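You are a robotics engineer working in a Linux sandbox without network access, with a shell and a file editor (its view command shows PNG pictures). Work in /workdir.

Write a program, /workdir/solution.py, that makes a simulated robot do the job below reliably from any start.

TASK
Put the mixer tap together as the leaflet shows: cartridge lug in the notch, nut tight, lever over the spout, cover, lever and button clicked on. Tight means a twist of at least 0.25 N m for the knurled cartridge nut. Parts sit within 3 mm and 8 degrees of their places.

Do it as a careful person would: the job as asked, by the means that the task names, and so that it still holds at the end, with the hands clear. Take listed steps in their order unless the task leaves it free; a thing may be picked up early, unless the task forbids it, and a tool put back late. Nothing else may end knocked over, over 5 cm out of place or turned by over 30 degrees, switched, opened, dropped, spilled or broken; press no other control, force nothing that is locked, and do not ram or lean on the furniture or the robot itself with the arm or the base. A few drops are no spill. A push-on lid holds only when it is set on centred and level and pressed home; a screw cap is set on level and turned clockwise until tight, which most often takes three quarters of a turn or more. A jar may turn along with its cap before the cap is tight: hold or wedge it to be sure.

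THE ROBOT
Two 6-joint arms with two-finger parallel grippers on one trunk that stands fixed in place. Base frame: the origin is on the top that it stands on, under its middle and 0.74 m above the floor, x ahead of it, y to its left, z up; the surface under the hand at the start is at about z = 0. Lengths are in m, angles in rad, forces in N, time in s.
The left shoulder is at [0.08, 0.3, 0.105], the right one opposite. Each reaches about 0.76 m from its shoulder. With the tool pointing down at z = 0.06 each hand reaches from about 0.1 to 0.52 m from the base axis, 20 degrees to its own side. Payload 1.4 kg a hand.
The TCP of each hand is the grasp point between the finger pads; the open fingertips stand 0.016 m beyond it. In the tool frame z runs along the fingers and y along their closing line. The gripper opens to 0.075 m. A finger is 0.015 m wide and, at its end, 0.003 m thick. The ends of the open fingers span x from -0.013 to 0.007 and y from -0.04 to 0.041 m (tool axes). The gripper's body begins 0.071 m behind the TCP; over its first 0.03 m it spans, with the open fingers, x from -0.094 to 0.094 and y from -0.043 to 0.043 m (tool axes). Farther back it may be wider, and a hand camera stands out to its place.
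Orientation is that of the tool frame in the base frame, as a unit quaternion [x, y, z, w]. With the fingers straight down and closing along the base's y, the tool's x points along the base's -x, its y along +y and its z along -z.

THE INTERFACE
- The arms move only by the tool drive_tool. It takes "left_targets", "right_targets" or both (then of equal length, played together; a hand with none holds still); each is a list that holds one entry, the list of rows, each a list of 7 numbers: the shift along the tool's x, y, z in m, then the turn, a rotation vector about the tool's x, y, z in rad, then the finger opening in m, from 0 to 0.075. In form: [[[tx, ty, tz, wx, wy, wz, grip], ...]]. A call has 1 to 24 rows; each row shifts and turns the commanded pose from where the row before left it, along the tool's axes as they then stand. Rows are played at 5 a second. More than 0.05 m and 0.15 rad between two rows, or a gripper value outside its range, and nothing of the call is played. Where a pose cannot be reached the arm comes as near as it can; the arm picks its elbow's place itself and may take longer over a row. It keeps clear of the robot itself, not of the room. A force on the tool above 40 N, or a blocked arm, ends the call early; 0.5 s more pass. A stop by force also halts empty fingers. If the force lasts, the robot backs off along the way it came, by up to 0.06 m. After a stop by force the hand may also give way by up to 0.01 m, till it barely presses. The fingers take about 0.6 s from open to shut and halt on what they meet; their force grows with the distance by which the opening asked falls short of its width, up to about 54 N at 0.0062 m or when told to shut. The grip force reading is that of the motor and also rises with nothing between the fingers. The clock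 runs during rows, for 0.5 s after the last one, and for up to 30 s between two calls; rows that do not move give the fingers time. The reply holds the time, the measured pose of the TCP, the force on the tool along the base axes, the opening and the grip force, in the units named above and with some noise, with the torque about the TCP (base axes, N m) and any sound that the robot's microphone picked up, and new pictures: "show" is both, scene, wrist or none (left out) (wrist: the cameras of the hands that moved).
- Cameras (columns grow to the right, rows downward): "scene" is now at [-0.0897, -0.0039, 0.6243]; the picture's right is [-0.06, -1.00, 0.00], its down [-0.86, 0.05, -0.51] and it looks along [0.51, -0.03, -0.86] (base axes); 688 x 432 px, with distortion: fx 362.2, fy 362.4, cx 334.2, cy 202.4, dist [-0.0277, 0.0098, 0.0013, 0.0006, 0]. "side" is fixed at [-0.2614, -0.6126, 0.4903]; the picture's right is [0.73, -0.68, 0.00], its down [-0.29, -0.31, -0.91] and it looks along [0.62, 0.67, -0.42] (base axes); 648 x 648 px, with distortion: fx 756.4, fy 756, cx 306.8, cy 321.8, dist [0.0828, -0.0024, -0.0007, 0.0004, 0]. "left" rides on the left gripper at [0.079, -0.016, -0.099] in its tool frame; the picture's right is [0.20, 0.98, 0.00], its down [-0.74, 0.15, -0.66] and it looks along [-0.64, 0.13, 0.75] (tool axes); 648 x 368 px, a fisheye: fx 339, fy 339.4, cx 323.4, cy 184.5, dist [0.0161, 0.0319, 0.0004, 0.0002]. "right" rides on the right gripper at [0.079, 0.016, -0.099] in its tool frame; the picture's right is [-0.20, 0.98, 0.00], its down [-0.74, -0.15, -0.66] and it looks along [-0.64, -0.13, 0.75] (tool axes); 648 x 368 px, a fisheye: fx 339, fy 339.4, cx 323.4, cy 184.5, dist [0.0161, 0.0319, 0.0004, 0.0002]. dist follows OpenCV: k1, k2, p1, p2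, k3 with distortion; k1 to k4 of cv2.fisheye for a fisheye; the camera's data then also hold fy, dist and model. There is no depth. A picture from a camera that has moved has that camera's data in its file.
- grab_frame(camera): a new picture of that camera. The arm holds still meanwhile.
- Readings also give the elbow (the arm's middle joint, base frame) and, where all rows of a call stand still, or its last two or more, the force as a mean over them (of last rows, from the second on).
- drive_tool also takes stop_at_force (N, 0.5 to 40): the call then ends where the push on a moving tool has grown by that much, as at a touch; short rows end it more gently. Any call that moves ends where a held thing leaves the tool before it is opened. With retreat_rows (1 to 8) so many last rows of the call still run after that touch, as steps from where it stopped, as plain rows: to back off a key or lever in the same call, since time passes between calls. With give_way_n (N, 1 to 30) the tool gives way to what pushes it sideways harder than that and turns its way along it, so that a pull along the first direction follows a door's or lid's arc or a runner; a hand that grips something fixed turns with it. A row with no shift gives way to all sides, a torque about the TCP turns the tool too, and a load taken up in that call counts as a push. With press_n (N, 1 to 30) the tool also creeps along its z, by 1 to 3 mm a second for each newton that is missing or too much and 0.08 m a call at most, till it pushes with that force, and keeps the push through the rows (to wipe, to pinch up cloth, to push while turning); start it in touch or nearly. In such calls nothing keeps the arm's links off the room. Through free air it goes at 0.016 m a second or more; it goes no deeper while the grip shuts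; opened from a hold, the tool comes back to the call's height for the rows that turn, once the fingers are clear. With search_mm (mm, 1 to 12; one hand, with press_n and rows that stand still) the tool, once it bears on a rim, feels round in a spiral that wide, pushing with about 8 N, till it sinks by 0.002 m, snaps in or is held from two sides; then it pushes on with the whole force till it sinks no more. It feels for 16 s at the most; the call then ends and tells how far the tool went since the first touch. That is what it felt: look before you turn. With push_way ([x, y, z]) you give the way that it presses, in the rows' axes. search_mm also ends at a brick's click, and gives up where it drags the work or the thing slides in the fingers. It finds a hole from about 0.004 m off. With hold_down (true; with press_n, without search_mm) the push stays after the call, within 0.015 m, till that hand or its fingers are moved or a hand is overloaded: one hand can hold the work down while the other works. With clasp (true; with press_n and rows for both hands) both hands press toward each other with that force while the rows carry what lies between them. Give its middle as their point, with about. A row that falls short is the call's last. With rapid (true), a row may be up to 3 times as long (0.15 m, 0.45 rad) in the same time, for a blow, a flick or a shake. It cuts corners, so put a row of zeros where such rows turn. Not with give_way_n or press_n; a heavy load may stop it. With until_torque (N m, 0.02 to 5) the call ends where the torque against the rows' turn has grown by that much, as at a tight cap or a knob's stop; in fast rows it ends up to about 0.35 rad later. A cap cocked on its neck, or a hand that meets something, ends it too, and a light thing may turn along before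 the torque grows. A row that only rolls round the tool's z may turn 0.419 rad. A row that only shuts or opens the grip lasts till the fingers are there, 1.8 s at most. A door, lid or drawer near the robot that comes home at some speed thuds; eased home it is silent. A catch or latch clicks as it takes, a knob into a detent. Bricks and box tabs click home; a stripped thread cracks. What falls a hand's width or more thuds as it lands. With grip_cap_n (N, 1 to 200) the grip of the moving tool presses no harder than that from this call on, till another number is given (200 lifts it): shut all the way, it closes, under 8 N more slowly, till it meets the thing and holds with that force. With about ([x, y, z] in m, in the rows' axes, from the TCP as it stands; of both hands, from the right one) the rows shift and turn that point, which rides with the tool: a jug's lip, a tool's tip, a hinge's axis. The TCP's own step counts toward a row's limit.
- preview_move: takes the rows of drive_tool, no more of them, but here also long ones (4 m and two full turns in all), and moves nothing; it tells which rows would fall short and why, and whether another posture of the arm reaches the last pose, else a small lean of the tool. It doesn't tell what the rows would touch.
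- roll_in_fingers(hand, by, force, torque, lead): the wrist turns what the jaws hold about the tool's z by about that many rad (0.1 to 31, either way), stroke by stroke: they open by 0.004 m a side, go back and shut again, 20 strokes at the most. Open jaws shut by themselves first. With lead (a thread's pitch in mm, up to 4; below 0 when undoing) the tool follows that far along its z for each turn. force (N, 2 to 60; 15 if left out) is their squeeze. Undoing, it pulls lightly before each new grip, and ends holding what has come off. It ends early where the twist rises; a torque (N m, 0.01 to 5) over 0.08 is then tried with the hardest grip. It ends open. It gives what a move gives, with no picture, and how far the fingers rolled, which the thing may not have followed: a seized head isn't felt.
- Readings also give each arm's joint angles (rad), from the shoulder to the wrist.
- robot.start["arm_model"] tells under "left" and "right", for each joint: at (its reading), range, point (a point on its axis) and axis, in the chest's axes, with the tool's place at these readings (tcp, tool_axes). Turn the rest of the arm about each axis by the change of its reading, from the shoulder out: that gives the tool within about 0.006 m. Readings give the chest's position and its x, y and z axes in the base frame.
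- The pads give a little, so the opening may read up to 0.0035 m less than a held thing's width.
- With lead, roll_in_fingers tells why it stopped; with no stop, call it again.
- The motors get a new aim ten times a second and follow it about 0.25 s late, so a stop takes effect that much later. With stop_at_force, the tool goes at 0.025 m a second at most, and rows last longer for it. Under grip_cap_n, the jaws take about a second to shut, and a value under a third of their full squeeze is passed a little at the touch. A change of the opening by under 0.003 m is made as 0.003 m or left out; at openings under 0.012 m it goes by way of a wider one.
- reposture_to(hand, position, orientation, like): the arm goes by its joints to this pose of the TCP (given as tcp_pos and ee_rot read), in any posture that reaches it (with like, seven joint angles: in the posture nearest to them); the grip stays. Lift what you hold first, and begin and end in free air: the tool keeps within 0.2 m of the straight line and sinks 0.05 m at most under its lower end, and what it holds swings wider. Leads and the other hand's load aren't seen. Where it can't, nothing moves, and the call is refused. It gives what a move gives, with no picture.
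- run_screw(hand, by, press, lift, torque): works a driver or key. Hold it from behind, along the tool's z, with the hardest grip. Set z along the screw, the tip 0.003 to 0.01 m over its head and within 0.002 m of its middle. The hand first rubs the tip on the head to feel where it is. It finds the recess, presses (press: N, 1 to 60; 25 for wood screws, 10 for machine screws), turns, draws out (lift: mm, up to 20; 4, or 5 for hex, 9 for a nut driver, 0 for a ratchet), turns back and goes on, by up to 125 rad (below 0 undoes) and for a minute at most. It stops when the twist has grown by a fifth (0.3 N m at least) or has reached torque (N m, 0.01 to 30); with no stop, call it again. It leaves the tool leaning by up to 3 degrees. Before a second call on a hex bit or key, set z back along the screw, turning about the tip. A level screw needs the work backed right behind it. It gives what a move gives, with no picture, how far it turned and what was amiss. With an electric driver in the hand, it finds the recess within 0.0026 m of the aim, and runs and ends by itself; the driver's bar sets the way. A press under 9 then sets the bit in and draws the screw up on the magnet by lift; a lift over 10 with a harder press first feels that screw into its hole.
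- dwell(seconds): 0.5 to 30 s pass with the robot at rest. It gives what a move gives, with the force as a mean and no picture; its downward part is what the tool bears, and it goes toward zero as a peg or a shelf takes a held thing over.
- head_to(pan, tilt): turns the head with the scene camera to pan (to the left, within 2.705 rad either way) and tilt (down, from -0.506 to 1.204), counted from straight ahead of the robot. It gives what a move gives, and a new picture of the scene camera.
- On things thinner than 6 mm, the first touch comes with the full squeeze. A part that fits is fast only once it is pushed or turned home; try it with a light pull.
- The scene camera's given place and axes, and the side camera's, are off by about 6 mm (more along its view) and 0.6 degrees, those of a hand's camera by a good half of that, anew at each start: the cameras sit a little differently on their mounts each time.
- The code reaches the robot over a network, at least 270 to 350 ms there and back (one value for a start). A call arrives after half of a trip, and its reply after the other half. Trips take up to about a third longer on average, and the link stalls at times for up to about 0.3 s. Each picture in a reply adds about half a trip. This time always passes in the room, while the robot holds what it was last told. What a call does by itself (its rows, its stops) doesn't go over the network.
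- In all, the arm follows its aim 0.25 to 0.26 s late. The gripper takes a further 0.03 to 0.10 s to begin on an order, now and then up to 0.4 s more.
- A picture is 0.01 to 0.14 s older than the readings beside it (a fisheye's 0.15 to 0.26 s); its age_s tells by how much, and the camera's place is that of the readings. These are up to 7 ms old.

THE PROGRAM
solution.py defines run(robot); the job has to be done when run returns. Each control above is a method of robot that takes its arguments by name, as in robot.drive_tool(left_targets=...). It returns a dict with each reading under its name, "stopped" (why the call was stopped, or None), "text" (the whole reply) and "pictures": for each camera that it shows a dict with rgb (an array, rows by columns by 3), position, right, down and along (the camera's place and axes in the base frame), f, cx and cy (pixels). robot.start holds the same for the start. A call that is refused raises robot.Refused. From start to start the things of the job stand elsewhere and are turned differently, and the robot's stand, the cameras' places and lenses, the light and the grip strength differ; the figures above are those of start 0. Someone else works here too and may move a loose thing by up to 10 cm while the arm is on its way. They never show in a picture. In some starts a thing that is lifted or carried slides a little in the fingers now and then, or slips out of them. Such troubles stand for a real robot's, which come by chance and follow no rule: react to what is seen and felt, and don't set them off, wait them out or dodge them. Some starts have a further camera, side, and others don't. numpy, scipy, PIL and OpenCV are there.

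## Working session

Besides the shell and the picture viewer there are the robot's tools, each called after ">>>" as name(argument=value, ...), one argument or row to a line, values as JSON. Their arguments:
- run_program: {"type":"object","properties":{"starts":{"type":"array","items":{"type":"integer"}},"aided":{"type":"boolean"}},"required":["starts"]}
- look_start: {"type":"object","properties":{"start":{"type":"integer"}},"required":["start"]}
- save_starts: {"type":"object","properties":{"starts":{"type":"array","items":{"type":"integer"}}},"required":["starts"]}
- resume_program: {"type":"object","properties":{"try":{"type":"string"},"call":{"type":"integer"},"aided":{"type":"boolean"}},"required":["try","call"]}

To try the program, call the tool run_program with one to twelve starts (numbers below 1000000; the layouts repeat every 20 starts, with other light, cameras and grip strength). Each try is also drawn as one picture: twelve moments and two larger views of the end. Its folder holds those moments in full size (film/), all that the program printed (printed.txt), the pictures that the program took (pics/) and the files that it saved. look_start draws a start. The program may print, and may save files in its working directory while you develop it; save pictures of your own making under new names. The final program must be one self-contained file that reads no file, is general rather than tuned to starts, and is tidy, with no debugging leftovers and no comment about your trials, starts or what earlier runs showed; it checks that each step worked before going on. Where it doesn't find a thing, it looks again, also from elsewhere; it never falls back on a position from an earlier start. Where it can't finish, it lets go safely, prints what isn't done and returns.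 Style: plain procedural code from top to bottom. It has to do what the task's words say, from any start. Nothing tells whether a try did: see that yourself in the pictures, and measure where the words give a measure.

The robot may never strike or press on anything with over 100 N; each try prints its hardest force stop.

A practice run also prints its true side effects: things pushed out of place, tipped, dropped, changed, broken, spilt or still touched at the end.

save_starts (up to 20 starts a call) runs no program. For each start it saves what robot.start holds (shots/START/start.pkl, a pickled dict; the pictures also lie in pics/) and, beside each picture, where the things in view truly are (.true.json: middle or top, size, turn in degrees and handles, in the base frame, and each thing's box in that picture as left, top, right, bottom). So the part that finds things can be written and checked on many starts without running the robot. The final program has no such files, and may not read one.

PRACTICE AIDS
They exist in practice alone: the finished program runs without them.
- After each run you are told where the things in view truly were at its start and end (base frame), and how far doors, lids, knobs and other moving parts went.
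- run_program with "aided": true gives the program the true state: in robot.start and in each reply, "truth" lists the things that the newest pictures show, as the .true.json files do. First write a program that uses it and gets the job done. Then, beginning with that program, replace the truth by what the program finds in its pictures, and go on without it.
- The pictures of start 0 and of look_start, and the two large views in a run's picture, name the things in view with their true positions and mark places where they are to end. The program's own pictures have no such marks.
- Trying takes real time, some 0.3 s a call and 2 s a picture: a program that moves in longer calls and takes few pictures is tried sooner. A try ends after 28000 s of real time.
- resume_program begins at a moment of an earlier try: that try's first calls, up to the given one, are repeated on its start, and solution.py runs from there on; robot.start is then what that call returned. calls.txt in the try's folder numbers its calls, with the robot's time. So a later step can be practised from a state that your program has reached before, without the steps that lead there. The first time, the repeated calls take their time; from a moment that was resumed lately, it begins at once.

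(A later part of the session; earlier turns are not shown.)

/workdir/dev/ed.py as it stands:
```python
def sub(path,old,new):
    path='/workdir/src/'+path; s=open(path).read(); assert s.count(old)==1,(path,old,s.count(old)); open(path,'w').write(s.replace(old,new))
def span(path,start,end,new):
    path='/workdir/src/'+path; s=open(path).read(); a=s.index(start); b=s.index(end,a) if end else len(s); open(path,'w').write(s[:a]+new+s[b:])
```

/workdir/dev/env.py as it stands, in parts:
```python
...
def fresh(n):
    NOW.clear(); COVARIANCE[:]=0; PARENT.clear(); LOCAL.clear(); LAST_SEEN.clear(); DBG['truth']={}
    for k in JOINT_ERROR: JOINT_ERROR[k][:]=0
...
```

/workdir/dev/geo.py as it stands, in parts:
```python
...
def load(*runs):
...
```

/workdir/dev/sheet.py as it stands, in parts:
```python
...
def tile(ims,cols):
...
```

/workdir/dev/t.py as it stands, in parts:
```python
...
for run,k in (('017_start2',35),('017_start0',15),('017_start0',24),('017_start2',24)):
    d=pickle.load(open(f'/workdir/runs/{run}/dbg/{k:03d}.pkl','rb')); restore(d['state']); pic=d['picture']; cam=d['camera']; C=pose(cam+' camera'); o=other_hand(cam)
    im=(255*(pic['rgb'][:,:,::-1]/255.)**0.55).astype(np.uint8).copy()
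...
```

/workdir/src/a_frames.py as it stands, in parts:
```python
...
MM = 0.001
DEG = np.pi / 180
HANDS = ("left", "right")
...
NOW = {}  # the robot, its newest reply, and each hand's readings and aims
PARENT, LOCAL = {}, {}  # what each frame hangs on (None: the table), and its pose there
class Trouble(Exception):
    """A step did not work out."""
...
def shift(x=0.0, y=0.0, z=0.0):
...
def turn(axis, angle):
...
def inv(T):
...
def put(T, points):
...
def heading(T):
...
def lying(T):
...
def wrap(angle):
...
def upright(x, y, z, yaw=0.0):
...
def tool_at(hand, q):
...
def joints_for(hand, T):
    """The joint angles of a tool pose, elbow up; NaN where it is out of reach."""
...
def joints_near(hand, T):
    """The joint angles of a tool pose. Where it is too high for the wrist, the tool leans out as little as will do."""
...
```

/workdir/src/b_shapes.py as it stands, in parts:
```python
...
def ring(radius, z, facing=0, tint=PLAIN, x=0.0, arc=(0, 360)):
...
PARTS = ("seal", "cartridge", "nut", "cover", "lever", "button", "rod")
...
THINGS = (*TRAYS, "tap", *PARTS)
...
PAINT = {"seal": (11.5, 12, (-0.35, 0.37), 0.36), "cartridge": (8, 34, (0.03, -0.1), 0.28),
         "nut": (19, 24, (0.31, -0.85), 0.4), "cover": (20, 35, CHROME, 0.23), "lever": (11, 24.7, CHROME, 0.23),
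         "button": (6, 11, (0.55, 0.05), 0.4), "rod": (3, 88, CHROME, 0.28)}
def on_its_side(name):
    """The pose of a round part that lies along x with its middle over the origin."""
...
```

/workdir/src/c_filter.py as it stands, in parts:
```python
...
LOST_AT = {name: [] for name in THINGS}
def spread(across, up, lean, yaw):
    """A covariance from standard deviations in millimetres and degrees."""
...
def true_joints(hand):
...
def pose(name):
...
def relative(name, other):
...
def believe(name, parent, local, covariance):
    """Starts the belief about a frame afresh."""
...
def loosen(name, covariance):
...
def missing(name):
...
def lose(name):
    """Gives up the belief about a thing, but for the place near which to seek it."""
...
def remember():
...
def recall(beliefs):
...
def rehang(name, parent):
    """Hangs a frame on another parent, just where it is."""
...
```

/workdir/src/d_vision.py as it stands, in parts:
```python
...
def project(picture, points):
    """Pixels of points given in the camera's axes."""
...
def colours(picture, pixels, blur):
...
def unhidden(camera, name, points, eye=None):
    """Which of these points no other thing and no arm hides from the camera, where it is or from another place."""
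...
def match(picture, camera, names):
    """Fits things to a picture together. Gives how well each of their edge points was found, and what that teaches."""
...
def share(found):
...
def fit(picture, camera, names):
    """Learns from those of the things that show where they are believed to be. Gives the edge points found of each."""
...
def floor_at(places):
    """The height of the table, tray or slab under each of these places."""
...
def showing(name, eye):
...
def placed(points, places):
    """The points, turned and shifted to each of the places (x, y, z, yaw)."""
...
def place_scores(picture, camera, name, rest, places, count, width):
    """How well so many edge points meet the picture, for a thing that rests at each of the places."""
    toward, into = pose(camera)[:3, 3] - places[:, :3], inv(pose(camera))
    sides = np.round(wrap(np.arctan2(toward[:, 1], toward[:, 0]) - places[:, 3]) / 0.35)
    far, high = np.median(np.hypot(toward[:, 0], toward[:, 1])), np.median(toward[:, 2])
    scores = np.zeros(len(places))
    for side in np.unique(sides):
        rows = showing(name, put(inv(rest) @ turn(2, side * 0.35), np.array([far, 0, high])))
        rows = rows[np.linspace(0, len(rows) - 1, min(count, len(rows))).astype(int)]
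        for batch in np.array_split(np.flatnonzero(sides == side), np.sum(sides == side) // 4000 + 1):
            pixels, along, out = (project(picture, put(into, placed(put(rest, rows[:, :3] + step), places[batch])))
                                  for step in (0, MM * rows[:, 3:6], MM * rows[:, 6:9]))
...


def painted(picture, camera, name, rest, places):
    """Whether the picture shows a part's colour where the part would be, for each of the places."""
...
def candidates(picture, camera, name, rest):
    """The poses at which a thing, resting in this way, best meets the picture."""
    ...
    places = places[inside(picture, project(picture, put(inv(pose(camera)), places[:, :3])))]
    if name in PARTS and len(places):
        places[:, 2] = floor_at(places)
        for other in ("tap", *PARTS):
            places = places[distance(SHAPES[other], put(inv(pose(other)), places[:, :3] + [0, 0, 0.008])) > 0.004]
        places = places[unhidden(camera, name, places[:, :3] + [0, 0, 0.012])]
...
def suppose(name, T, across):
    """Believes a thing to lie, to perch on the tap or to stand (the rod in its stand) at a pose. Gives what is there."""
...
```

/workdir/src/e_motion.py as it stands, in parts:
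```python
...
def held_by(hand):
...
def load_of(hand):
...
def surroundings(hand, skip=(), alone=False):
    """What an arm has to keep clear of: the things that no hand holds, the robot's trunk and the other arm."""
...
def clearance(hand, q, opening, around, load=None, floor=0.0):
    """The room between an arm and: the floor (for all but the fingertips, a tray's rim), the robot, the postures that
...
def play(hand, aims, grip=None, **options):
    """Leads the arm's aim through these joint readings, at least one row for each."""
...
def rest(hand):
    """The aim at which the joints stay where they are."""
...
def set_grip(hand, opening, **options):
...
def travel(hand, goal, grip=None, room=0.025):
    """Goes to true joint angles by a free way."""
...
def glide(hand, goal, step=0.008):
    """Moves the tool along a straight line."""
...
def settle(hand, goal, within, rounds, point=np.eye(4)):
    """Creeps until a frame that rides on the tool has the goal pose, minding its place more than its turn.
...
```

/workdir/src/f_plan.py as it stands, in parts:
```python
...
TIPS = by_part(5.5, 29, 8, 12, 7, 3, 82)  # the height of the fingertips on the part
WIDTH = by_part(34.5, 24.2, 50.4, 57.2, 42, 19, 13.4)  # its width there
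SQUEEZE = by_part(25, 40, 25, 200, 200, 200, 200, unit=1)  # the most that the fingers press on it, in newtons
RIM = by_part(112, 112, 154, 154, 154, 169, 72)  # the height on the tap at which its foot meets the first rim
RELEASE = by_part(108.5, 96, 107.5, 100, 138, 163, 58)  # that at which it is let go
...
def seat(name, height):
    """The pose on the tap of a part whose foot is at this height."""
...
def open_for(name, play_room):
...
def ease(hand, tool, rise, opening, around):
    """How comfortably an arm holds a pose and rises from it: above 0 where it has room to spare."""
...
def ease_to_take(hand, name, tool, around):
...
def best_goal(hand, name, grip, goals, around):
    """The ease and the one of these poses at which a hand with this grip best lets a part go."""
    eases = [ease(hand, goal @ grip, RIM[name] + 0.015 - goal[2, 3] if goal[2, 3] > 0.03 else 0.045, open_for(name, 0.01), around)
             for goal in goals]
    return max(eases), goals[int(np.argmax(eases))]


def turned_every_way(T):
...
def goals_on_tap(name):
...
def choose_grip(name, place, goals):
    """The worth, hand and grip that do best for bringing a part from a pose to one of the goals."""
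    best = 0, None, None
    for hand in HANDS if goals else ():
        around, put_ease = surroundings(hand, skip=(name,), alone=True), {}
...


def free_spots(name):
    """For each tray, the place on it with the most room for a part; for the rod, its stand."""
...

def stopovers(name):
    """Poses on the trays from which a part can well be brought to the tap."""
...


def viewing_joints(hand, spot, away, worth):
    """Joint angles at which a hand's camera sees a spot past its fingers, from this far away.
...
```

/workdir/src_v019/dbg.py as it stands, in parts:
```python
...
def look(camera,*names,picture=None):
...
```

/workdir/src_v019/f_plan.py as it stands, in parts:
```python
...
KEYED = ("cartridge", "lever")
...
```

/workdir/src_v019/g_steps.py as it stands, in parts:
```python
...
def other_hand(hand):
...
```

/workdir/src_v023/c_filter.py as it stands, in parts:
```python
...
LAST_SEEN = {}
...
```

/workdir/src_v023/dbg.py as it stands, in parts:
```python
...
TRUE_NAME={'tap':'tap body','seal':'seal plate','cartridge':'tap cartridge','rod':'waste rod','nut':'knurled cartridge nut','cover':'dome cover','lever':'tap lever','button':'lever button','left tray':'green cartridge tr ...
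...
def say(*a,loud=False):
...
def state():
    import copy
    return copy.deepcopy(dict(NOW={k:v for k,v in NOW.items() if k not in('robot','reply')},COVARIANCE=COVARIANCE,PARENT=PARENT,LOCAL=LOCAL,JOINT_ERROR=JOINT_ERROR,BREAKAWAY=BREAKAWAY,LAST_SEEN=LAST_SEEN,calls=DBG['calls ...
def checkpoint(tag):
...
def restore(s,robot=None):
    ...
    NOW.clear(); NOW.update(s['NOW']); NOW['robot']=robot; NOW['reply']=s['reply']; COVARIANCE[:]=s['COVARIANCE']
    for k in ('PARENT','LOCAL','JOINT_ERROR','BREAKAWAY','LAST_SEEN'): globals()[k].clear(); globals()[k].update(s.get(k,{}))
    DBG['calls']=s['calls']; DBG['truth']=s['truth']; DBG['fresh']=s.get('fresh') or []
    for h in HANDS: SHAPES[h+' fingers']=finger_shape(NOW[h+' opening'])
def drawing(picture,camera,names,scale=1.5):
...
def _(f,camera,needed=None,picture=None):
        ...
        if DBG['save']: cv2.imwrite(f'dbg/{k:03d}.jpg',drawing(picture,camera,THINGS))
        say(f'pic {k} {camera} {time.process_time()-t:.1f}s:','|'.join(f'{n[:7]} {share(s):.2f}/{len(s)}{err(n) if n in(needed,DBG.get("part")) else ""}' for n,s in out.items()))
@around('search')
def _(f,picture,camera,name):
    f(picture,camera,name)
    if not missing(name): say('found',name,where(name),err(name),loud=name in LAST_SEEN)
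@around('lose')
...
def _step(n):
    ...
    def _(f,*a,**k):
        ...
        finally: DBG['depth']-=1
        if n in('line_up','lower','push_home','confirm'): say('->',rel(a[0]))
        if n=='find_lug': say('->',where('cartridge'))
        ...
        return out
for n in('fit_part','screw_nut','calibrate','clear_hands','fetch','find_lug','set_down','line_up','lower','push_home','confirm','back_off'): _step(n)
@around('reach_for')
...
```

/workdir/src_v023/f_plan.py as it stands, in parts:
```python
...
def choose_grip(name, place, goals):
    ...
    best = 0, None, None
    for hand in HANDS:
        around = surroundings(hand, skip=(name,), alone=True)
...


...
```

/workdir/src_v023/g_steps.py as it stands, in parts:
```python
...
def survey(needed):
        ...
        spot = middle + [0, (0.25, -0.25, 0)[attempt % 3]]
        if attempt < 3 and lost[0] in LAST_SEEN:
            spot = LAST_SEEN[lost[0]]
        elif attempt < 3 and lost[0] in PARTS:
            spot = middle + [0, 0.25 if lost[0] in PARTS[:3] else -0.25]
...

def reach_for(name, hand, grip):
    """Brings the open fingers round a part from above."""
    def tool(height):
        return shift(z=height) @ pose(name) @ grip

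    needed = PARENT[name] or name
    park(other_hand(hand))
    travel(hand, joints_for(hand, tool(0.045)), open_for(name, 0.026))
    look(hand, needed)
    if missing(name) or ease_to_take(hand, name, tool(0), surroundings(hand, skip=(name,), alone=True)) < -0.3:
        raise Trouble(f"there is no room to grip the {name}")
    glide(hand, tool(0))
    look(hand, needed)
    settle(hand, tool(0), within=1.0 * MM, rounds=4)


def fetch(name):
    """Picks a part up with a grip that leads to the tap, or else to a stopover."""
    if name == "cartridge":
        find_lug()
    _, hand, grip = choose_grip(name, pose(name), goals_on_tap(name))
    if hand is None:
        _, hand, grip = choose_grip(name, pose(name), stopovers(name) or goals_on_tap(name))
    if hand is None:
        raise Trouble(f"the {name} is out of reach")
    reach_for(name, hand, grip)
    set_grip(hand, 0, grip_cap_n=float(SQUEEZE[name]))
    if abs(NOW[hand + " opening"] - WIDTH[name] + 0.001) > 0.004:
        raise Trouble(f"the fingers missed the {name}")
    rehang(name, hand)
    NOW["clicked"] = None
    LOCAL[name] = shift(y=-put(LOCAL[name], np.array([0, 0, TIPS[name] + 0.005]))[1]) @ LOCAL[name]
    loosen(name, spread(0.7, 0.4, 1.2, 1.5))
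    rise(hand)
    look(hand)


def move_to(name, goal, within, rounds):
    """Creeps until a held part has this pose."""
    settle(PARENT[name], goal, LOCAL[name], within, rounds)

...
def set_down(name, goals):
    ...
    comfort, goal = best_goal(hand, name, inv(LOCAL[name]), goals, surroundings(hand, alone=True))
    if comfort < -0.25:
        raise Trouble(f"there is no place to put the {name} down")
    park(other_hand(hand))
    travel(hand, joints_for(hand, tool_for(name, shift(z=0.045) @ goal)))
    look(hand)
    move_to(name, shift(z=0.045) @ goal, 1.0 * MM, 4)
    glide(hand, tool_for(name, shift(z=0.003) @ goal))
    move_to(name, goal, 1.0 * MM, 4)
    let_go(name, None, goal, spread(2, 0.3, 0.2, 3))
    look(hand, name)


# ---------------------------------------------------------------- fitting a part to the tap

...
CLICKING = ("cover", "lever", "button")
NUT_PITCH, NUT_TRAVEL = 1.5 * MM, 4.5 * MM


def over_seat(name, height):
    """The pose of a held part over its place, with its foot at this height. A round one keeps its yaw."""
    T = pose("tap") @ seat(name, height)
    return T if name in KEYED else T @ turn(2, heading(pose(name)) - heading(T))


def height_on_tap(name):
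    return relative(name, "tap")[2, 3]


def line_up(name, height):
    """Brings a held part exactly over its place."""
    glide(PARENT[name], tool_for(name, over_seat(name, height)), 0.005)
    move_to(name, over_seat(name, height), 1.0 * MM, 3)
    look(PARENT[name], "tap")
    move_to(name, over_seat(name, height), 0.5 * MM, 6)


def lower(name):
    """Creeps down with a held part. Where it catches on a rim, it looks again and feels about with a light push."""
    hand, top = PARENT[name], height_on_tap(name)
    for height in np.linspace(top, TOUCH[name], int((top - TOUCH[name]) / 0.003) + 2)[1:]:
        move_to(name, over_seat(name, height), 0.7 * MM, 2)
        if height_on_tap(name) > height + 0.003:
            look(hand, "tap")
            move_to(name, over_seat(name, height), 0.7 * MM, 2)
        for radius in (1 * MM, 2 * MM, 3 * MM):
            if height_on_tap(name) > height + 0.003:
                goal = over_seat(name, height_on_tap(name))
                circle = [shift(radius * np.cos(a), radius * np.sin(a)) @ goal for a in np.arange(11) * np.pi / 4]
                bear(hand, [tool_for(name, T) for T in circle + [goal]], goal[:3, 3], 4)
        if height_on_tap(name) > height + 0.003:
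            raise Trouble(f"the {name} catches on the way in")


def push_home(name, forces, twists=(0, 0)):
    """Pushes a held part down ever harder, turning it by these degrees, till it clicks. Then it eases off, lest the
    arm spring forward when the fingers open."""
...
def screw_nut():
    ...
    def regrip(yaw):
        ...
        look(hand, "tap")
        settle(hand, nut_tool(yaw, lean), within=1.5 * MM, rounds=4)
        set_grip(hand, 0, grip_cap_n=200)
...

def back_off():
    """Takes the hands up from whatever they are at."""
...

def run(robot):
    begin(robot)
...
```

```bash
cd /workdir; cat > /tmp/e.py <<'EOF'
exec(open('/workdir/dev/ed.py').read())
G='g_steps.py'
sub(G,'''        if attempt < 3 and lost[0] in LAST_SEEN:
            spot = LAST_SEEN[lost[0]]
''','''        if attempt < 3 and LOST_AT[lost[0]]:
            spot = LOST_AT[lost[0]][-1][:2]
''')
span(G,'def reach_for(','# ---------------------------------------------------------------- fitting a part to the tap','''def reach_for(name, hand, grip):
    """Brings the open fingers round a part from above."""
    def tool(height):
        return shift(z=height) @ pose(name) @ grip

    needed = PARENT[name] or name
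    park(other_hand(hand))
    travel(hand, joints_near(hand, tool(0.045)), open_for(name, 0.026))
    look(hand, needed)
    if missing(name) or ease_to_take(hand, name, tool(0), surroundings(hand, skip=(name,), alone=True)) < -0.3:
        raise Trouble(f"there is no room to grip the {name}")
    glide(hand, tool(0.002))
    look(hand, needed)
    if np.abs(settle(hand, tool(0), 1.0 * MM, 8)).max() > 2.5 * MM:
        raise Trouble(f"the fingers do not get round the {name}")


def fetch(name):
    """Picks a part up with a grip that leads to the tap, or else to a stopover."""
    NOW["lug unseen"] = name == "cartridge" and lying(pose(name))
    if name == "cartridge" and not NOW["lug unseen"]:
        find_lug()
    for goals in (standing_places,) if NOW["lug unseen"] else (goals_on_tap, stopovers, standing_places):
        _, hand, grip = choose_grip(name, pose(name), goals(name))
        if hand:
            break
    else:
        raise Trouble(f"the {name} is out of reach")
    reach_for(name, hand, grip)
    set_grip(hand, 0, grip_cap_n=float(SQUEEZE[name]))
    if abs(NOW[hand + " opening"] - WIDTH[name] + 0.001) > 0.004:
        lose(name)
        raise Trouble(f"the fingers missed the {name}")
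    rehang(name, hand)
    NOW["clicked"] = None
    LOCAL[name] = shift(y=-put(LOCAL[name], np.array([0, 0, TIPS[name] + 0.005]))[1]) @ LOCAL[name]
    loosen(name, spread(0.7, 0.4, 1.2, 1.5))
    rise(hand)
    look(hand)


def move_to(name, goal, within, rounds):
    """Creeps until a held part has this pose. Gives how far aside it then is."""
    return np.linalg.norm(settle(PARENT[name], goal, within, rounds, LOCAL[name])[:2])


def tool_for(name, goal):
    return goal @ inv(LOCAL[name])


def let_go(name, parent, local, covariance):
    """Opens the fingers and draws them up."""
    hand = PARENT[name]
    believe(name, parent, local, covariance)
    set_grip(hand, open_for(name, 0.01))
    rise(hand)


def set_down(name):
    """Stands a held part on a tray, at a stopover if it can."""
    hand = PARENT[name]
    for goals in (stopovers, standing_places):
        comfort, goal = best_goal(hand, name, inv(LOCAL[name]), goals(name), surroundings(hand, alone=True))
        if comfort > -0.25:
            break
    else:
        raise Trouble(f"there is no place to put the {name} down")
    park(other_hand(hand))
    travel(hand, joints_near(hand, tool_for(name, shift(z=0.045) @ goal)))
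    look(hand)
    move_to(name, shift(z=0.04) @ goal, 1.0 * MM, 5)
    glide(hand, tool_for(name, shift(z=0.005) @ goal))
    move_to(name, goal, 1.0 * MM, 6)
    let_go(name, None, goal, spread(2, 0.3, 0.2, 3))
    look(hand, name)


''')
span(G,'NUT_PITCH, NUT_TRAVEL','def push_home(','''NUT_PITCH, NUT_TRAVEL = 1.5 * MM, 4.5 * MM
PECKS = np.array([(0, 0), (1.5, 0), (-1.5, 0), (0, 1.3), (0, -1.3), (3, 0), (-3, 0), (1.8, 1.5), (-1.8, -1.5), (1.8, -1.5),
                  (-1.8, 1.5)]) * MM  # along and across the line of sight


def over_seat(name, height):
    """The pose of a held part over its place, with its foot at this height. A round one keeps its yaw."""
    T = shift(*NOW["aside"]) @ pose("tap") @ seat(name, height)
    return T if name in KEYED else T @ turn(2, heading(pose(name)) - heading(T))


def height_on_tap(name):
    return relative(name, "tap")[2, 3]


def look_across(name):
    """Lets the free hand look at a held part from the side, since the holder's own camera judges its distance poorly."""
    def side_on(way, q):
        eye = (tool_at(hand, q) @ LOCAL[hand + " camera"])[:3, 3]
        return abs(way @ pose(PARENT[name])[:3, 1]) + unhidden(hand + " camera", name, points, eye).mean()

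    hand = other_hand(PARENT[name])
    points = put(pose("tap") @ seat(name, RIM[name]), np.outer([0.002, 0.01, 0.02], [0, 0, 1]))
    with suppress(Trouble):
        travel(hand, viewing_joints(hand, points[1], 0.2, side_on), 0.075, 0.035)
    look(hand)
    park(hand)


def line_up(name, height):
    """Brings a held part exactly over its place."""
    NOW["aside"] = 0, 0
    glide(PARENT[name], tool_for(name, over_seat(name, height + 0.005)), 0.005)
    move_to(name, over_seat(name, height), 1.0 * MM, 4)
    look(PARENT[name], "tap")
    if name == "rod":
        look_across(name)
    if move_to(name, over_seat(name, height), 0.5 * MM, 10) > 1.2 * MM:
        raise Trouble(f"the {name} does not line up")


def creep_down(name):
    """Gives whether a held part goes down without catching on a rim."""
    top = height_on_tap(name)
    for height in np.linspace(top, TOUCH[name], int(abs(top - TOUCH[name]) / 0.0025) + 2)[1:]:
        move_to(name, over_seat(name, height), 0.6 * MM, 3)
        if height_on_tap(name) > height + 0.003:
            return False
    return True


def lower(name):
    """Lowers a held part. Where it catches, it is lifted, looked at again and tried a little to one side after another."""
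    hand = PARENT[name]
    if creep_down(name):
        return
    above = height_on_tap(name) + 0.004
    move_to(name, over_seat(name, above), 0.6 * MM, 5)
    look(hand, "tap")
    look_across(name)
    x, y = (pose(name) - pose(hand + " camera"))[:2, 3]
    for peck in PECKS:
        NOW["aside"] = turn(2, np.arctan2(y, x))[:2, :2] @ peck
        move_to(name, over_seat(name, above), 0.5 * MM, 8)
        if creep_down(name):
            return
    raise Trouble(f"the {name} catches on the way in")


''')
sub(G,'''    if comfort < -0.25:
        set_down(name, stopovers(name) or goals_on_tap(name))
        raise Trouble(f"no grip on the {name} leads to the tap")
    park(other_hand(hand))
    travel(hand, joints_for(hand, tool_for(name, shift(z=RIM[name] + 0.02 - RELEASE[name]) @ goal)))
    look(hand, "tap")
    for height in (RIM[name] + 0.003, *NARROWS[name]):
        line_up(name, height)
    lower(name)
''','''    if comfort < -0.25 or NOW["lug unseen"]:
        set_down(name)
        raise Trouble(f"no grip on the {name} leads to the tap")
    park(other_hand(hand))
    travel(hand, joints_near(hand, tool_for(name, shift(z=RIM[name] + 0.02 - RELEASE[name]) @ goal)))
    look(hand, "tap")
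    for height in (RIM[name] + 0.004, *NARROWS[name]):
        line_up(name, height)
    lower(name)
    if name == "rod":
        look_across(name)
        if np.linalg.norm((relative(name, "tap") - seat(name, 0))[:2, 3]) > 0.005:
            raise Trouble("the rod is beside its tube")
''')
sub(G,'settle(hand, nut_tool(yaw, lean), within=1.5 * MM, rounds=4)','settle(hand, nut_tool(yaw, lean), 1.5 * MM, 5)')
span(G,'def back_off(','def run(robot)','''def back_off(hand):
    """Takes a hand up from whatever it is at."""
    room = clearance(hand, true_joints(hand), NOW[hand + " opening"], surroundings(hand), load_of(hand))
    if room.min() < 0.03 and pose(hand)[2, 3] < 0.2:
        play(hand, [rest(hand)] * 2)
        if not held_by(hand):
            set_grip(hand, NOW[hand + " opening"] + 0.014)
        rise(hand)


def persist(step, *arguments):
    """Tries a step till it works out, each time from where things then are."""
    failures = Trouble, NOW["robot"].Refused
    for _ in range(8):
        try:
            return step(*arguments)
        except failures as trouble:
            last = trouble
        for hand in HANDS:
            with suppress(*failures):
                back_off(hand)
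    raise Trouble(last)


def clear_hands():
    for hand in HANDS:
        if held_by(hand):
            set_down(held_by(hand))
        park(hand)


''')
F='f_plan.py'
sub(F,'''    eases = [ease(hand, goal @ grip, RIM[name] + 0.015 - goal[2, 3] if goal[2, 3] > 0.03 else 0.045, open_for(name, 0.01), around)
             for goal in goals]
    return max(eases), goals[int(np.argmax(eases))]
''','''    rises = [RIM[name] + 0.015 - goal[2, 3] if goal[2, 3] > 0.03 else 0.045 for goal in goals]
    eases = [ease(hand, goal @ grip, rise, open_for(name, 0.01), around) for goal, rise in zip(goals, rises)]
    return max(zip(eases, goals), key=lambda option: option[0], default=(-1.0, None))
''')
sub(F,'for hand in HANDS if goals else ():','for hand in HANDS:')
sub(F,'''def stopovers(name):''','''def standing_places(name):
    return [T for spot in free_spots(name) for T in turned_every_way(spot)]


def stopovers(name):''')
D='dbg.py'
sub(D,'LAST_SEEN=LAST_SEEN','LOST_AT=LOST_AT')
sub(D,"""    for k in ('PARENT','LOCAL','JOINT_ERROR','BREAKAWAY','LAST_SEEN'): globals()[k].clear(); globals()[k].update(s.get(k,{}))
""","""    for k in ('PARENT','LOCAL','JOINT_ERROR','BREAKAWAY'): globals()[k].clear(); globals()[k].update(s.get(k,{}))
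    LOST_AT.update({n:[] for n in THINGS}); LOST_AT.update(s.get('LOST_AT',{n:[np.r_[v,0.01]] for n,v in s.get('LAST_SEEN',{}).items()}))
    for h in HANDS: NOW.setdefault(h+' barred',[])
    NOW.setdefault('lug unseen',False); NOW.setdefault('aside',(0,0))
""")
sub(D,'loud=name in LAST_SEEN','loud=bool(LOST_AT[name])')
sub(D,"if n in('line_up','lower','push_home','confirm'): say('->',rel(a[0]))","if n in('line_up','lower','push_home','confirm','look_across'): say('->',rel(a[0]))\n        if n=='creep_down' and not out: say('CAUGHT',a[0],(np.array(NOW['aside'])/MM).round(1),rel(a[0])[:24],loud=True)")
sub(D,"'confirm','back_off'): _step(n)","'confirm','back_off','look_across','creep_down'): _step(n)")
EOF
python3 /tmp/e.py; sed -i 's/LAST_SEEN.clear();/LOST_AT.update({n:[] for n in THINGS});/' dev/env.py; grep -n LAST_SEEN src/*.py dev/*.py | head; (python3 dev/plan1.py 0,1,2,3,4,5,6,7,8,9 > /tmp/p1.txt 2>&1 & python3 dev/plan1.py 10,11,12,13,14,15,16,17,18,19 > /tmp/p2.txt 2>&1; wait); cat /tmp/p1.txt /tmp/p2.txt
```

```text
src/dbg.py:42:    LOST_AT.update({n:[] for n in THINGS}); LOST_AT.update(s.get('LOST_AT',{n:[np.r_[v,0.01]] for n,v in s.get('LAST_SEEN',{}).items()}))
0: sea l10 1.62 | car l20 1.36 | nut l20 2.09 | stroke l15 180 | cov r20 1.35 | lev r25 2.48 | but r25 1.63 | rod r25 2.49 | bearing -8 ease 1.30  4s
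1: sea l10 1.62 | car l20 1.71 | nut l25 2.06 | stroke l15 180 | cov r15 1.42 | lev l35 2.22 | but r25 1.63 | rod r25 2.27 | bearing 1 ease 1.08  4s
2: sea l10 1.61 | car l30 1.86 | nut l25 2.06 | stroke l15 160 | cov r20 1.35 | lev r25 2.49 | but r25 1.63 | rod r25 2.24 | bearing 2 ease 1.04  4s
3: sea l10 1.61 | car l20 2.58 | nut l25 2.05 | stroke r15 190 | cov r15 1.44 | [stop 14 2.76 r10 to [ 0.3  -0.23] -90] lev r25 2.49 | but r20 1.64 | rod r25 2.49 | bearing -178 ease 1.29  8s
4: sea r25 1.54 | car l40 2.23 | nut l30 1.94 | stroke r20 130 | cov r25 1.27 | lev r30 2.41 | but r25 1.59 | rod r30 1.91 | bearing 3 ease 0.80  3s
5: sea l20 1.58 | car l25 2.49 | nut l25 2.03 | stroke r15 135 | cov r20 1.35 | [stop 14 2.76 r10 to [ 0.37 -0.23] -90] lev r35 2.22 | but r25 1.61 | rod r35 2.26 | bearing -158 ease 1.24  7s
6: sea l10 1.57 | car l20 2.58 | nut l20 2.09 | stroke l15 185 | cov r15 1.44 | lev l35 1.11 | but r25 1.63 | rod r20 2.55 | bearing 172 ease 1.27  4s
7: sea r10 1.61 | car r30 2.41 | nut r25 2.06 | stroke r15 165 | cov r20 1.35 | [stop 12 2.76 r10 to [ 0.4  -0.33] 90] lev r30 2.37 | but r25 1.63 | rod r35 2.27 | bearing 142 ease 1.25  7s
8: sea l10 1.57 | car l25 2.13 | nut l20 2.10 | stroke l15 190 | cov r20 1.35 | lev l25 2.49 | but r25 1.62 | rod r25 1.77 | bearing 22 ease 0.58  4s
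9: sea l10 1.60 | car l20 2.52 | nut l25 2.06 | stroke r15 195 | cov r15 1.44 | lev l35 2.22 | but r20 1.64 | rod r35 2.32 | bearing 152 ease 1.30  4s
10: sea l20 1.55 | car l25 2.45 | nut l30 1.97 | stroke r15 145 | cov r20 1.35 | [stop 15 2.76 r10 to [ 0.4  -0.23] -90] lev r25 2.49 | but r25 1.62 | rod r25 2.49 | bearing 172 ease 1.30  7s
11: sea l10 1.61 | car l20 1.18 | nut l25 2.00 | stroke l15 165 | cov r20 1.35 | lev r30 2.31 | but r25 1.63 | rod r25 2.49 | bearing -8 ease 1.30  4s
12: sea l15 1.59 | car l25 2.49 | nut l25 2.06 | stroke r15 185 | cov r15 1.44 | [stop 18 2.76 r10 to [ 0.3  -0.23] 150] lev l40 2.23 | but r20 1.63 | rod r25 2.49 | bearing 162 ease 1.30  8s
13: sea l20 1.57 | car l30 2.38 | nut l25 2.00 | stroke l25 130 | cov r25 1.26 | lev r30 2.41 | but r30 1.59 | rod r30 1.71 | bearing 3 ease 0.60  3s
14: sea l15 1.59 | car l30 2.41 | nut l25 2.06 | stroke r15 185 | cov r15 1.44 | lev l35 2.22 | but r20 1.63 | rod r25 1.92 | bearing 11 ease 0.73  4s
15: sea l15 1.58 | car l30 1.71 | nut l25 2.02 | stroke r15 170 | cov r20 1.35 | lev l35 2.22 | but r25 1.63 | rod r25 2.27 | bearing 2 ease 1.08  4s
16: sea r10 1.63 | car l45 2.04 | nut r20 2.11 | stroke r15 200 | cov r15 1.44 | lev r20 2.35 | but r20 1.64 | rod r20 2.53 | bearing 1 ease 1.25  4s
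17: sea r15 1.60 | car l30 2.41 | nut l25 2.01 | stroke r15 160 | cov r20 1.35 | lev r25 2.48 | but r25 1.63 | rod r30 2.10 | bearing -8 ease 0.99  4s
18: sea l10 1.61 | car l20 1.27 | nut l25 2.01 | stroke r15 180 | cov r15 1.44 | lev r40 2.00 | but r25 1.63 | rod r25 2.49 | bearing -9 ease 1.30  4s
19: sea l15 1.58 | car l35 2.32 | nut l25 2.05 | stroke l15 130 | cov r20 1.35 | lev r30 2.37 | but r25 1.61 | rod r25 1.76 | bearing -38 ease 0.56  3s
```

```bash
cd /workdir; ls runs | tail -30 | tr '\n' ' '; echo; grep -n "LOSE\|found\|TROUBLE\|SLID" runs/023_start47/log.txt | cut -c1-200 | head -30; ls runs/023_start47/dbg | wc -l; cat dev/mont.py; cat dev/t2.py
```

```text
018_start9 019_start0 019_start16 019_start2 019_start9 020_start0 020_start16 020_start2 020_start3 021_start0 021_start16 021_start2 021_start3 022_start0 023_start41 023_start44 023_start45 023_start46 023_start47 023_start48 023_start49 023_start50 023_start51 023_start52 023_start53 023_start54 024_start0 024_start1 024_start2 024_start3 
3:c1   found left tray [0.376, 0.115, -0.0] yaw -180 tilt 0  e[ 5.8 -5.4 -0. ] t0/0
4:c1   found right tray [0.376, -0.36, 0.0] yaw 180 tilt 0  e[ 6.4 -0.   0. ] t0/0
5:c1   found tap [0.416, -0.153, -0.0] yaw 90 tilt 0  e[ 7.6  0.2 -0. ] y0 t0/0
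7:c4   found seal [0.286, 0.084, 0.005] yaw -13 tilt 0  e[ 0.9 -0.9 -0. ] t0/0
8:c4   found cartridge [0.36, 0.155, 0.005] yaw 91 tilt 0  e[0.4 0.2 0. ] y1 t0/0
9:c4   found nut [0.451, 0.089, 0.005] yaw -168 tilt 0  e[ 0.7 -0.5 -0. ] t0/0
11:c6   LOSE tap [0.407, -0.155, 0.0] yaw 90 tilt 0 pic 2
12:c6   found tap [0.327, -0.11, -0.0] yaw 91 tilt 0  e[-1.5 -0.8 -0.1] y-0 t0/0
13:c6   found cover [0.442, -0.321, 0.005] yaw 120 tilt 0  e[-3.2 -0.5 -0. ] t0/0
15:c9   found rod [0.456, -0.408, 0.005] yaw 95 tilt 0  e[-4.3 -2.8 -0. ] t0/0
17:c13   found lever [0.35, -0.326, 0.005] yaw -180 tilt 0  e[ 0.4 -1.4  0. ] y0 t0/0
18:c13   found button [0.31, -0.406, 0.005] yaw 96 tilt 0  e[-0.3 -1.  -0. ] t0/0
52:c64   LOSE cartridge [0.381, 0.023, 0.143] yaw 94 tilt 2 pic 19
53:c64   TROUBLE fit_part cartridge the cartridge slipped out of the fingers
67:c91   TROUBLE fit_part cartridge the cartridge is not to be found
81:c119   TROUBLE fit_part cartridge the cartridge is not to be found
95:c150   TROUBLE fit_part cartridge the cartridge is not to be found
109:c178   TROUBLE fit_part cartridge the cartridge is not to be found
123:c208   TROUBLE fit_part cartridge the cartridge is not to be found
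137:c238   TROUBLE fit_part cartridge the cartridge is not to be found
151:c267   TROUBLE fit_part cartridge the cartridge is not to be found
180
import sys,cv2,numpy as np
from sheet import tile
run=sys.argv[1]; ks=[int(k) for k in sys.argv[2].split(',')]; ims=[]
for k in ks:
    im=cv2.imread(f'/workdir/runs/{run}/dbg/{k:03d}.jpg'); h,w=im.shape[:2]; im=im[h-552:,w//2-300:w//2+300] if h==552 else im[:552,w//2-300:w//2+300]
    im=cv2.resize(im,(480,442),interpolation=cv2.INTER_AREA); cv2.putText(im,str(k),(5,20),0,0.7,(0,255,255),2); ims.append(im)
cv2.imwrite('/workdir/pics/m.png',tile(ims,3))
exec(open("/workdir/dev/env.py").read())
run,a,b,hand=sys.argv[1],int(sys.argv[2]),int(sys.argv[3]),sys.argv[4]
log=pickle.load(open(f'/workdir/runs/{run}/log.pkl','rb'))
cp=max(c for c in (int(f.split('_')[-1][:-4]) for f in glob.glob(f'/workdir/runs/{run}/cp_*.pkl')) if c<=a)
restore(f'/workdir/runs/{run}/cp_{cp}.pkl')
def near(A,B):
    D=np.linalg.norm(A[:,None,:3]-B[:,:3],axis=2)-A[:,3:]-B[:,3]; i,j=np.unravel_index(D.argmin(),D.shape); return round(D.min()*1000),i,j
for e in log:
    if a<=e['call']<=b and 'time_s' in e['r']:
        r=e['r']; take_reply(r); q=NOW[hand+' joints']; B=arm_balls(hand,q,NOW[hand+' opening']); o=other_hand(hand); O=arm_balls(o,NOW[o+' joints'],0.075)
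        print(e['call'],e['n'][:5],(q/DEG).round(0),'self',near(B[14:],B[:6]),'pole',near(B,POLE),'other',near(B,O),'tcp',pose(hand)[:3,3].round(3).tolist(),'cam',B[16,:3].round(3).tolist(),'OUT' if 'out of reach' in r['text'] else '')
```

```bash
cd /workdir; cat > dev/lie1.py <<'EOF'
exec(open("/workdir/dev/env.py").read())
DBG['loud']=False
run,name=sys.argv[1],sys.argv[2]; ims=[]
for k in map(int,sys.argv[3].split(',')):
    d=pickle.load(open(f'/workdir/runs/{run}/dbg/{k:03d}.pkl','rb')); restore(d['state']); t=time.process_time()
    if d['camera']=='scene': continue
    try: out=look(d['camera'],None,d['picture'])
    except Trouble as e: print(e)
    tr=DBG['truth'][TRUE_NAME[name]]
    print(k,d['camera'],where(name),(put(pose(name),np.array([0,0,0.029]))).round(3).tolist(),tr['centre'],tr['tilt'],tr['yaw'],f'{time.process_time()-t:.1f}s',flush=True)
    im=drawing(d['picture'],d['camera'],[name]); ims.append(cv2.resize(im,(680,386),interpolation=cv2.INTER_AREA))
cv2.imwrite('/workdir/pics/m.png',tile(ims[:6],2))
EOF
python3 dev/lie1.py 023_start47 cartridge 21,22,23,24,25,26,27,28,29,30
```

```text
21 left missing [0.0, 0.0, 10.029] [0.342, 0.063, 0.021] 90 94.0 3.4s
22 left missing [0.0, 0.0, 10.029] [0.342, 0.063, 0.021] 90 94.0 2.5s
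c73 found cartridge [0.373, 0.067, 0.022] yaw 11 tilt 94  e[29.5  4.1 26.4] y7 t94/90
23 left [0.373, 0.067, 0.022] yaw 11 tilt 94 [0.344, 0.065, 0.02] [0.342, 0.063, 0.021] 90 94.0 2.6s
c76 found cartridge [0.333, -0.367, 0.023] yaw 38 tilt 95  e[ -10.9 -429.7   27.4] y34 t95/90
24 left [0.333, -0.367, 0.023] yaw 38 tilt 95 [0.318, -0.391, 0.021] [0.342, 0.063, 0.021] 90 94.0 4.0s
25 right missing [0.0, 0.0, 10.029] [0.342, 0.063, 0.021] 90 94.0 2.8s
26 right missing [0.0, 0.0, 10.029] [0.342, 0.063, 0.021] 90 94.0 3.4s
c85 found cartridge [0.372, 0.067, 0.024] yaw 83 tilt 90  e[28.4  4.2 28.3] y79 t90/90
27 left [0.372, 0.067, 0.024] yaw 83 tilt 90 [0.343, 0.065, 0.024] [0.342, 0.063, 0.021] 90 94.0 2.7s
28 right missing [0.0, 0.0, 10.029] [0.342, 0.063, 0.021] 90 94.0 2.5s
29 right missing [0.0, 0.0, 10.029] [0.342, 0.063, 0.021] 90 94.0 2.8s
```

View /workdir/pics/m.png

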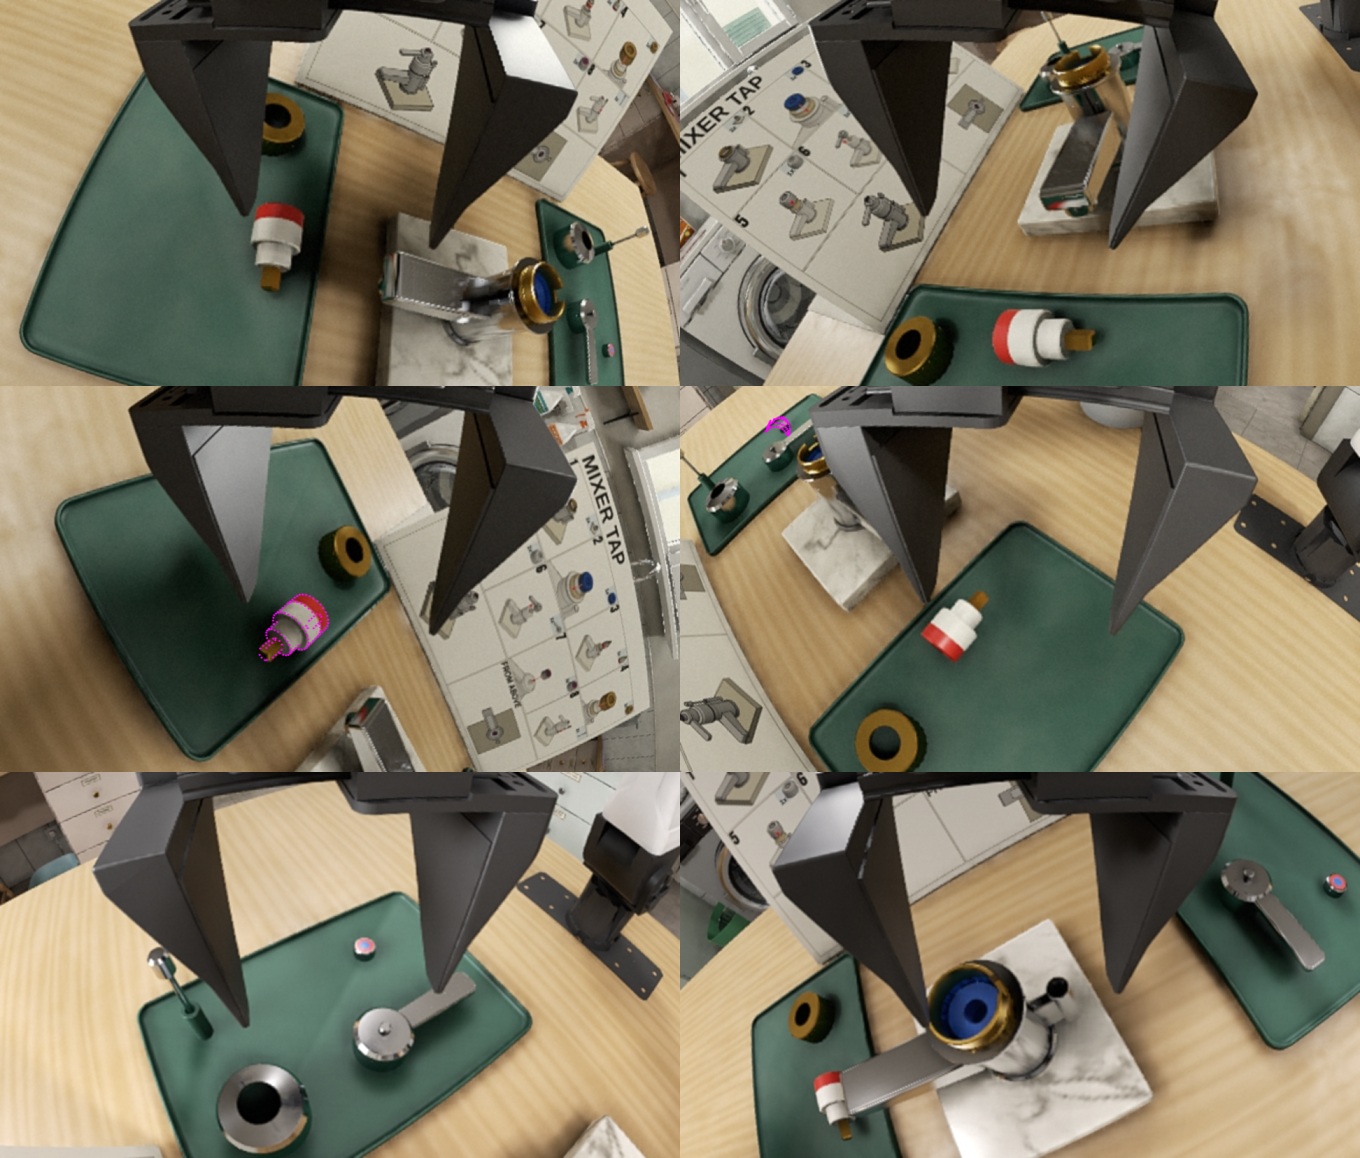

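```bash
cd /workdir; cat > dev/lie2.py <<'EOF'
exec(open("/workdir/dev/env.py").read())
run,name=sys.argv[1],sys.argv[2]
for k in map(int,sys.argv[3].split(',')):
    d=pickle.load(open(f'/workdir/runs/{run}/dbg/{k:03d}.pkl','rb')); restore(d['state']); picture=d['picture']; camera=d['camera']+' camera'
    fit(picture,camera,[n for n in THINGS if PARENT[n] not in HANDS]); beliefs=remember()
    T0=upright(0.343,0.065,0.005,np.radians(184))@on_its_side(name)
    pl=np.array([[0.343,0.065,0.005,np.radians(184)]]); rest_=on_its_side(name)
    radius,height,colour,leeway=PAINT[name]; pts=placed(put(rest_,ring(radius,height)[::2,:3]),pl)
    seen=np.log(colours(picture,project(picture,put(inv(pose(camera)),pts)),0.7)+12)
    print(k,'paint',np.median(seen[...,::2]-seen[...,1:2],1),painted(picture,camera,name,rest_,pl),'score',place_scores(picture,camera,name,rest_,pl,24,4.0),place_scores(picture,camera,name,rest_,pl,150,2.0))
    for T in [T0]+candidates(picture,camera,name,on_its_side(name)):
        names=suppose(name,T,3); found=np.hstack([[],*match(picture,camera,names)[0].values()]); whole=len(showing(name,relative(camera,name)[:3,3]))
        print('   ',put(T,np.array([0,0,0.029])).round(3).tolist(),round(np.arctan2(T[1,2],T[0,2])/DEG),f'{share(found):.2f} {len(found)}/{whole} worth {np.sum(found-0.45)/whole:.2f}'); recall(beliefs)
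EOF
python3 dev/lie2.py 023_start47 cartridge 21,22,24,26
```

```text
21 paint [[ 0.1  -0.24]] [ True] score [0.55] [0.38]
    [0.335, 0.064, 0.023] -176 0.66 127/124 worth 0.22
    [0.478, -0.317, 0.023] -72 0.72 38/77 worth 0.14
    [0.47, -0.384, 0.023] 82 0.58 59/124 worth 0.06
    [0.474, -0.385, 0.023] 35 0.56 68/121 worth 0.07
    [0.477, -0.328, 0.023] -83 0.77 32/78 worth 0.14
    [0.302, -0.395, 0.023] -59 0.58 75/80 worth 0.13
22 paint [[ 0.05 -0.17]] [ True] score [0.55] [0.46]
    [0.335, 0.064, 0.023] -176 0.66 125/124 worth 0.22
    [0.466, -0.285, 0.023] -71 0.76 42/71 worth 0.19
    [0.46, -0.298, 0.023] -86 0.74 36/77 worth 0.15
    [0.415, -0.229, 0.018] -74 0.50 26/72 worth 0.03
    [0.471, -0.294, 0.023] -69 0.74 40/69 worth 0.18
    [0.394, -0.181, 0.038] -94 0.66 24/82 worth 0.07
24 paint [[ 0.02 -0.06]] [ True] score [0.49] [0.33]
    [0.335, 0.064, 0.023] -176 0.64 106/105 worth 0.20
    [0.304, -0.394, 0.023] -67 0.63 71/84 worth 0.16
    [0.317, -0.391, 0.023] -125 0.64 70/81 worth 0.17
    [0.436, -0.394, 0.023] -53 0.65 42/83 worth 0.11
    [0.309, -0.396, 0.023] -121 0.59 73/80 worth 0.14
    [0.326, -0.293, 0.023] -131 0.62 47/89 worth 0.10
26 paint [[ 0.06 -0.18]] [ True] score [0.4] [0.34]
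    [0.335, 0.064, 0.023] -176 0.62 94/126 worth 0.14
    [0.435, 0.003, 0.018] 25 0.46 60/89 worth 0.01
    [0.479, 0.063, 0.023] 63 0.49 76/85 worth 0.05
    [0.445, 0.005, 0.018] 21 0.54 44/92 worth 0.05
    [0.475, 0.077, 0.023] 74 0.50 70/88 worth 0.05
    [0.427, -0.004, 0.018] 12 0.48 68/95 worth 0.03
```

```bash
cd /workdir; cat > /tmp/e.py <<'EOF'
exec(open('/workdir/dev/ed.py').read())
V='d_vision.py'
sub(V,'''    sides = np.round(wrap(np.arctan2(toward[:, 1], toward[:, 0]) - places[:, 3]) / 0.35)
    far, high = np.median(np.hypot(toward[:, 0], toward[:, 1])), np.median(toward[:, 2])
    scores = np.zeros(len(places))
    for side in np.unique(sides):
        rows = showing(name, put(inv(rest) @ turn(2, side * 0.35), np.array([far, 0, high])))
        rows = rows[np.linspace(0, len(rows) - 1, min(count, len(rows))).astype(int)]
        for batch in np.array_split(np.flatnonzero(sides == side), np.sum(sides == side) // 4000 + 1):
''','''    away, scores = np.linalg.norm(toward, axis=1), np.zeros(len(places))
    sides = np.round(np.c_[wrap(np.arctan2(toward[:, 1], toward[:, 0]) - places[:, 3]), np.arcsin(toward[:, 2] / away)] / 0.35)
    for side in np.unique(sides, axis=0):
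        alike = np.flatnonzero(np.all(sides == side, 1))
        eye = inv(rest) @ turn(2, side[0] * 0.35) @ turn(1, -side[1] * 0.35) @ shift(np.median(away[alike]))
        rows = showing(name, eye[:3, 3])
        rows = rows[np.linspace(0, len(rows) - 1, min(count, len(rows))).astype(int)]
        for batch in np.array_split(alike, len(alike) // 4000 + 1):
''')
sub(V,'''    if name in PARTS and len(places):
        places[:, 2] = floor_at(places)
''','''    if name in PARTS and len(places):
        places[:, 2] = floor_at(places)
        places = places[np.linalg.norm(places[:, :3] - pose(camera)[:3, 3], axis=1) < 0.42]
''')
EOF
python3 /tmp/e.py; sed -i 's/0.343,0.065/0.351,0.065/g' dev/lie2.py; python3 dev/lie2.py 023_start47 cartridge 21,22,24,26
```

```text
21 paint [[ 0.03 -0.08]] [ True] score [0.8] [0.71]
    [0.343, 0.064, 0.023] -176 0.66 127/124 worth 0.22
    [0.342, 0.065, 0.023] -180 0.66 127/124 worth 0.22
    [0.317, -0.228, 0.018] -62 0.49 50/84 worth 0.03
    [0.326, -0.226, 0.018] -63 0.59 38/82 worth 0.07
    [0.306, -0.227, 0.018] -56 0.38 60/88 worth -0.04
    [0.481, 0.051, 0.023] 12 0.48 75/93 worth 0.03
22 paint [[ 0.02 -0.05]] [ True] score [0.82] [0.72]
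    [0.343, 0.064, 0.023] -176 0.67 125/124 worth 0.22
    [0.393, -0.18, 0.038] -93 0.65 24/80 worth 0.07
    [0.342, 0.064, 0.023] -175 0.67 125/124 worth 0.23
    [0.392, -0.17, 0.038] -94 0.59 24/82 worth 0.05
    [0.472, 0.063, 0.023] 38 0.58 59/97 worth 0.08
    [0.473, 0.033, 0.023] -49 0.52 80/86 worth 0.07
24 paint [[ 0.02 -0.05]] [ True] score [0.81] [0.73]
    [0.343, 0.064, 0.023] -176 0.65 106/105 worth 0.21
    [0.342, 0.066, 0.023] -177 0.65 105/107 worth 0.20
    [0.347, 0.058, 0.023] 13 0.47 124/124 worth 0.02
    [0.357, 0.052, 0.023] -49 0.38 96/102 worth -0.07
    [0.346, 0.05, 0.023] -167 0.64 107/105 worth 0.19
    [0.359, 0.05, 0.023] -168 0.65 105/106 worth 0.20
26 paint [[ 0.04 -0.04]] [ True] score [0.63] [0.57]
    [0.343, 0.064, 0.023] -176 0.63 95/126 worth 0.14
    [0.436, 0.003, 0.018] 23 0.44 60/92 worth -0.00
    [0.478, 0.064, 0.023] 67 0.49 71/87 worth 0.04
    [0.445, 0.007, 0.018] 20 0.54 44/92 worth 0.05
    [0.428, -0.003, 0.018] 10 0.47 67/95 worth 0.02
    [0.475, 0.076, 0.023] 73 0.50 71/88 worth 0.05
```

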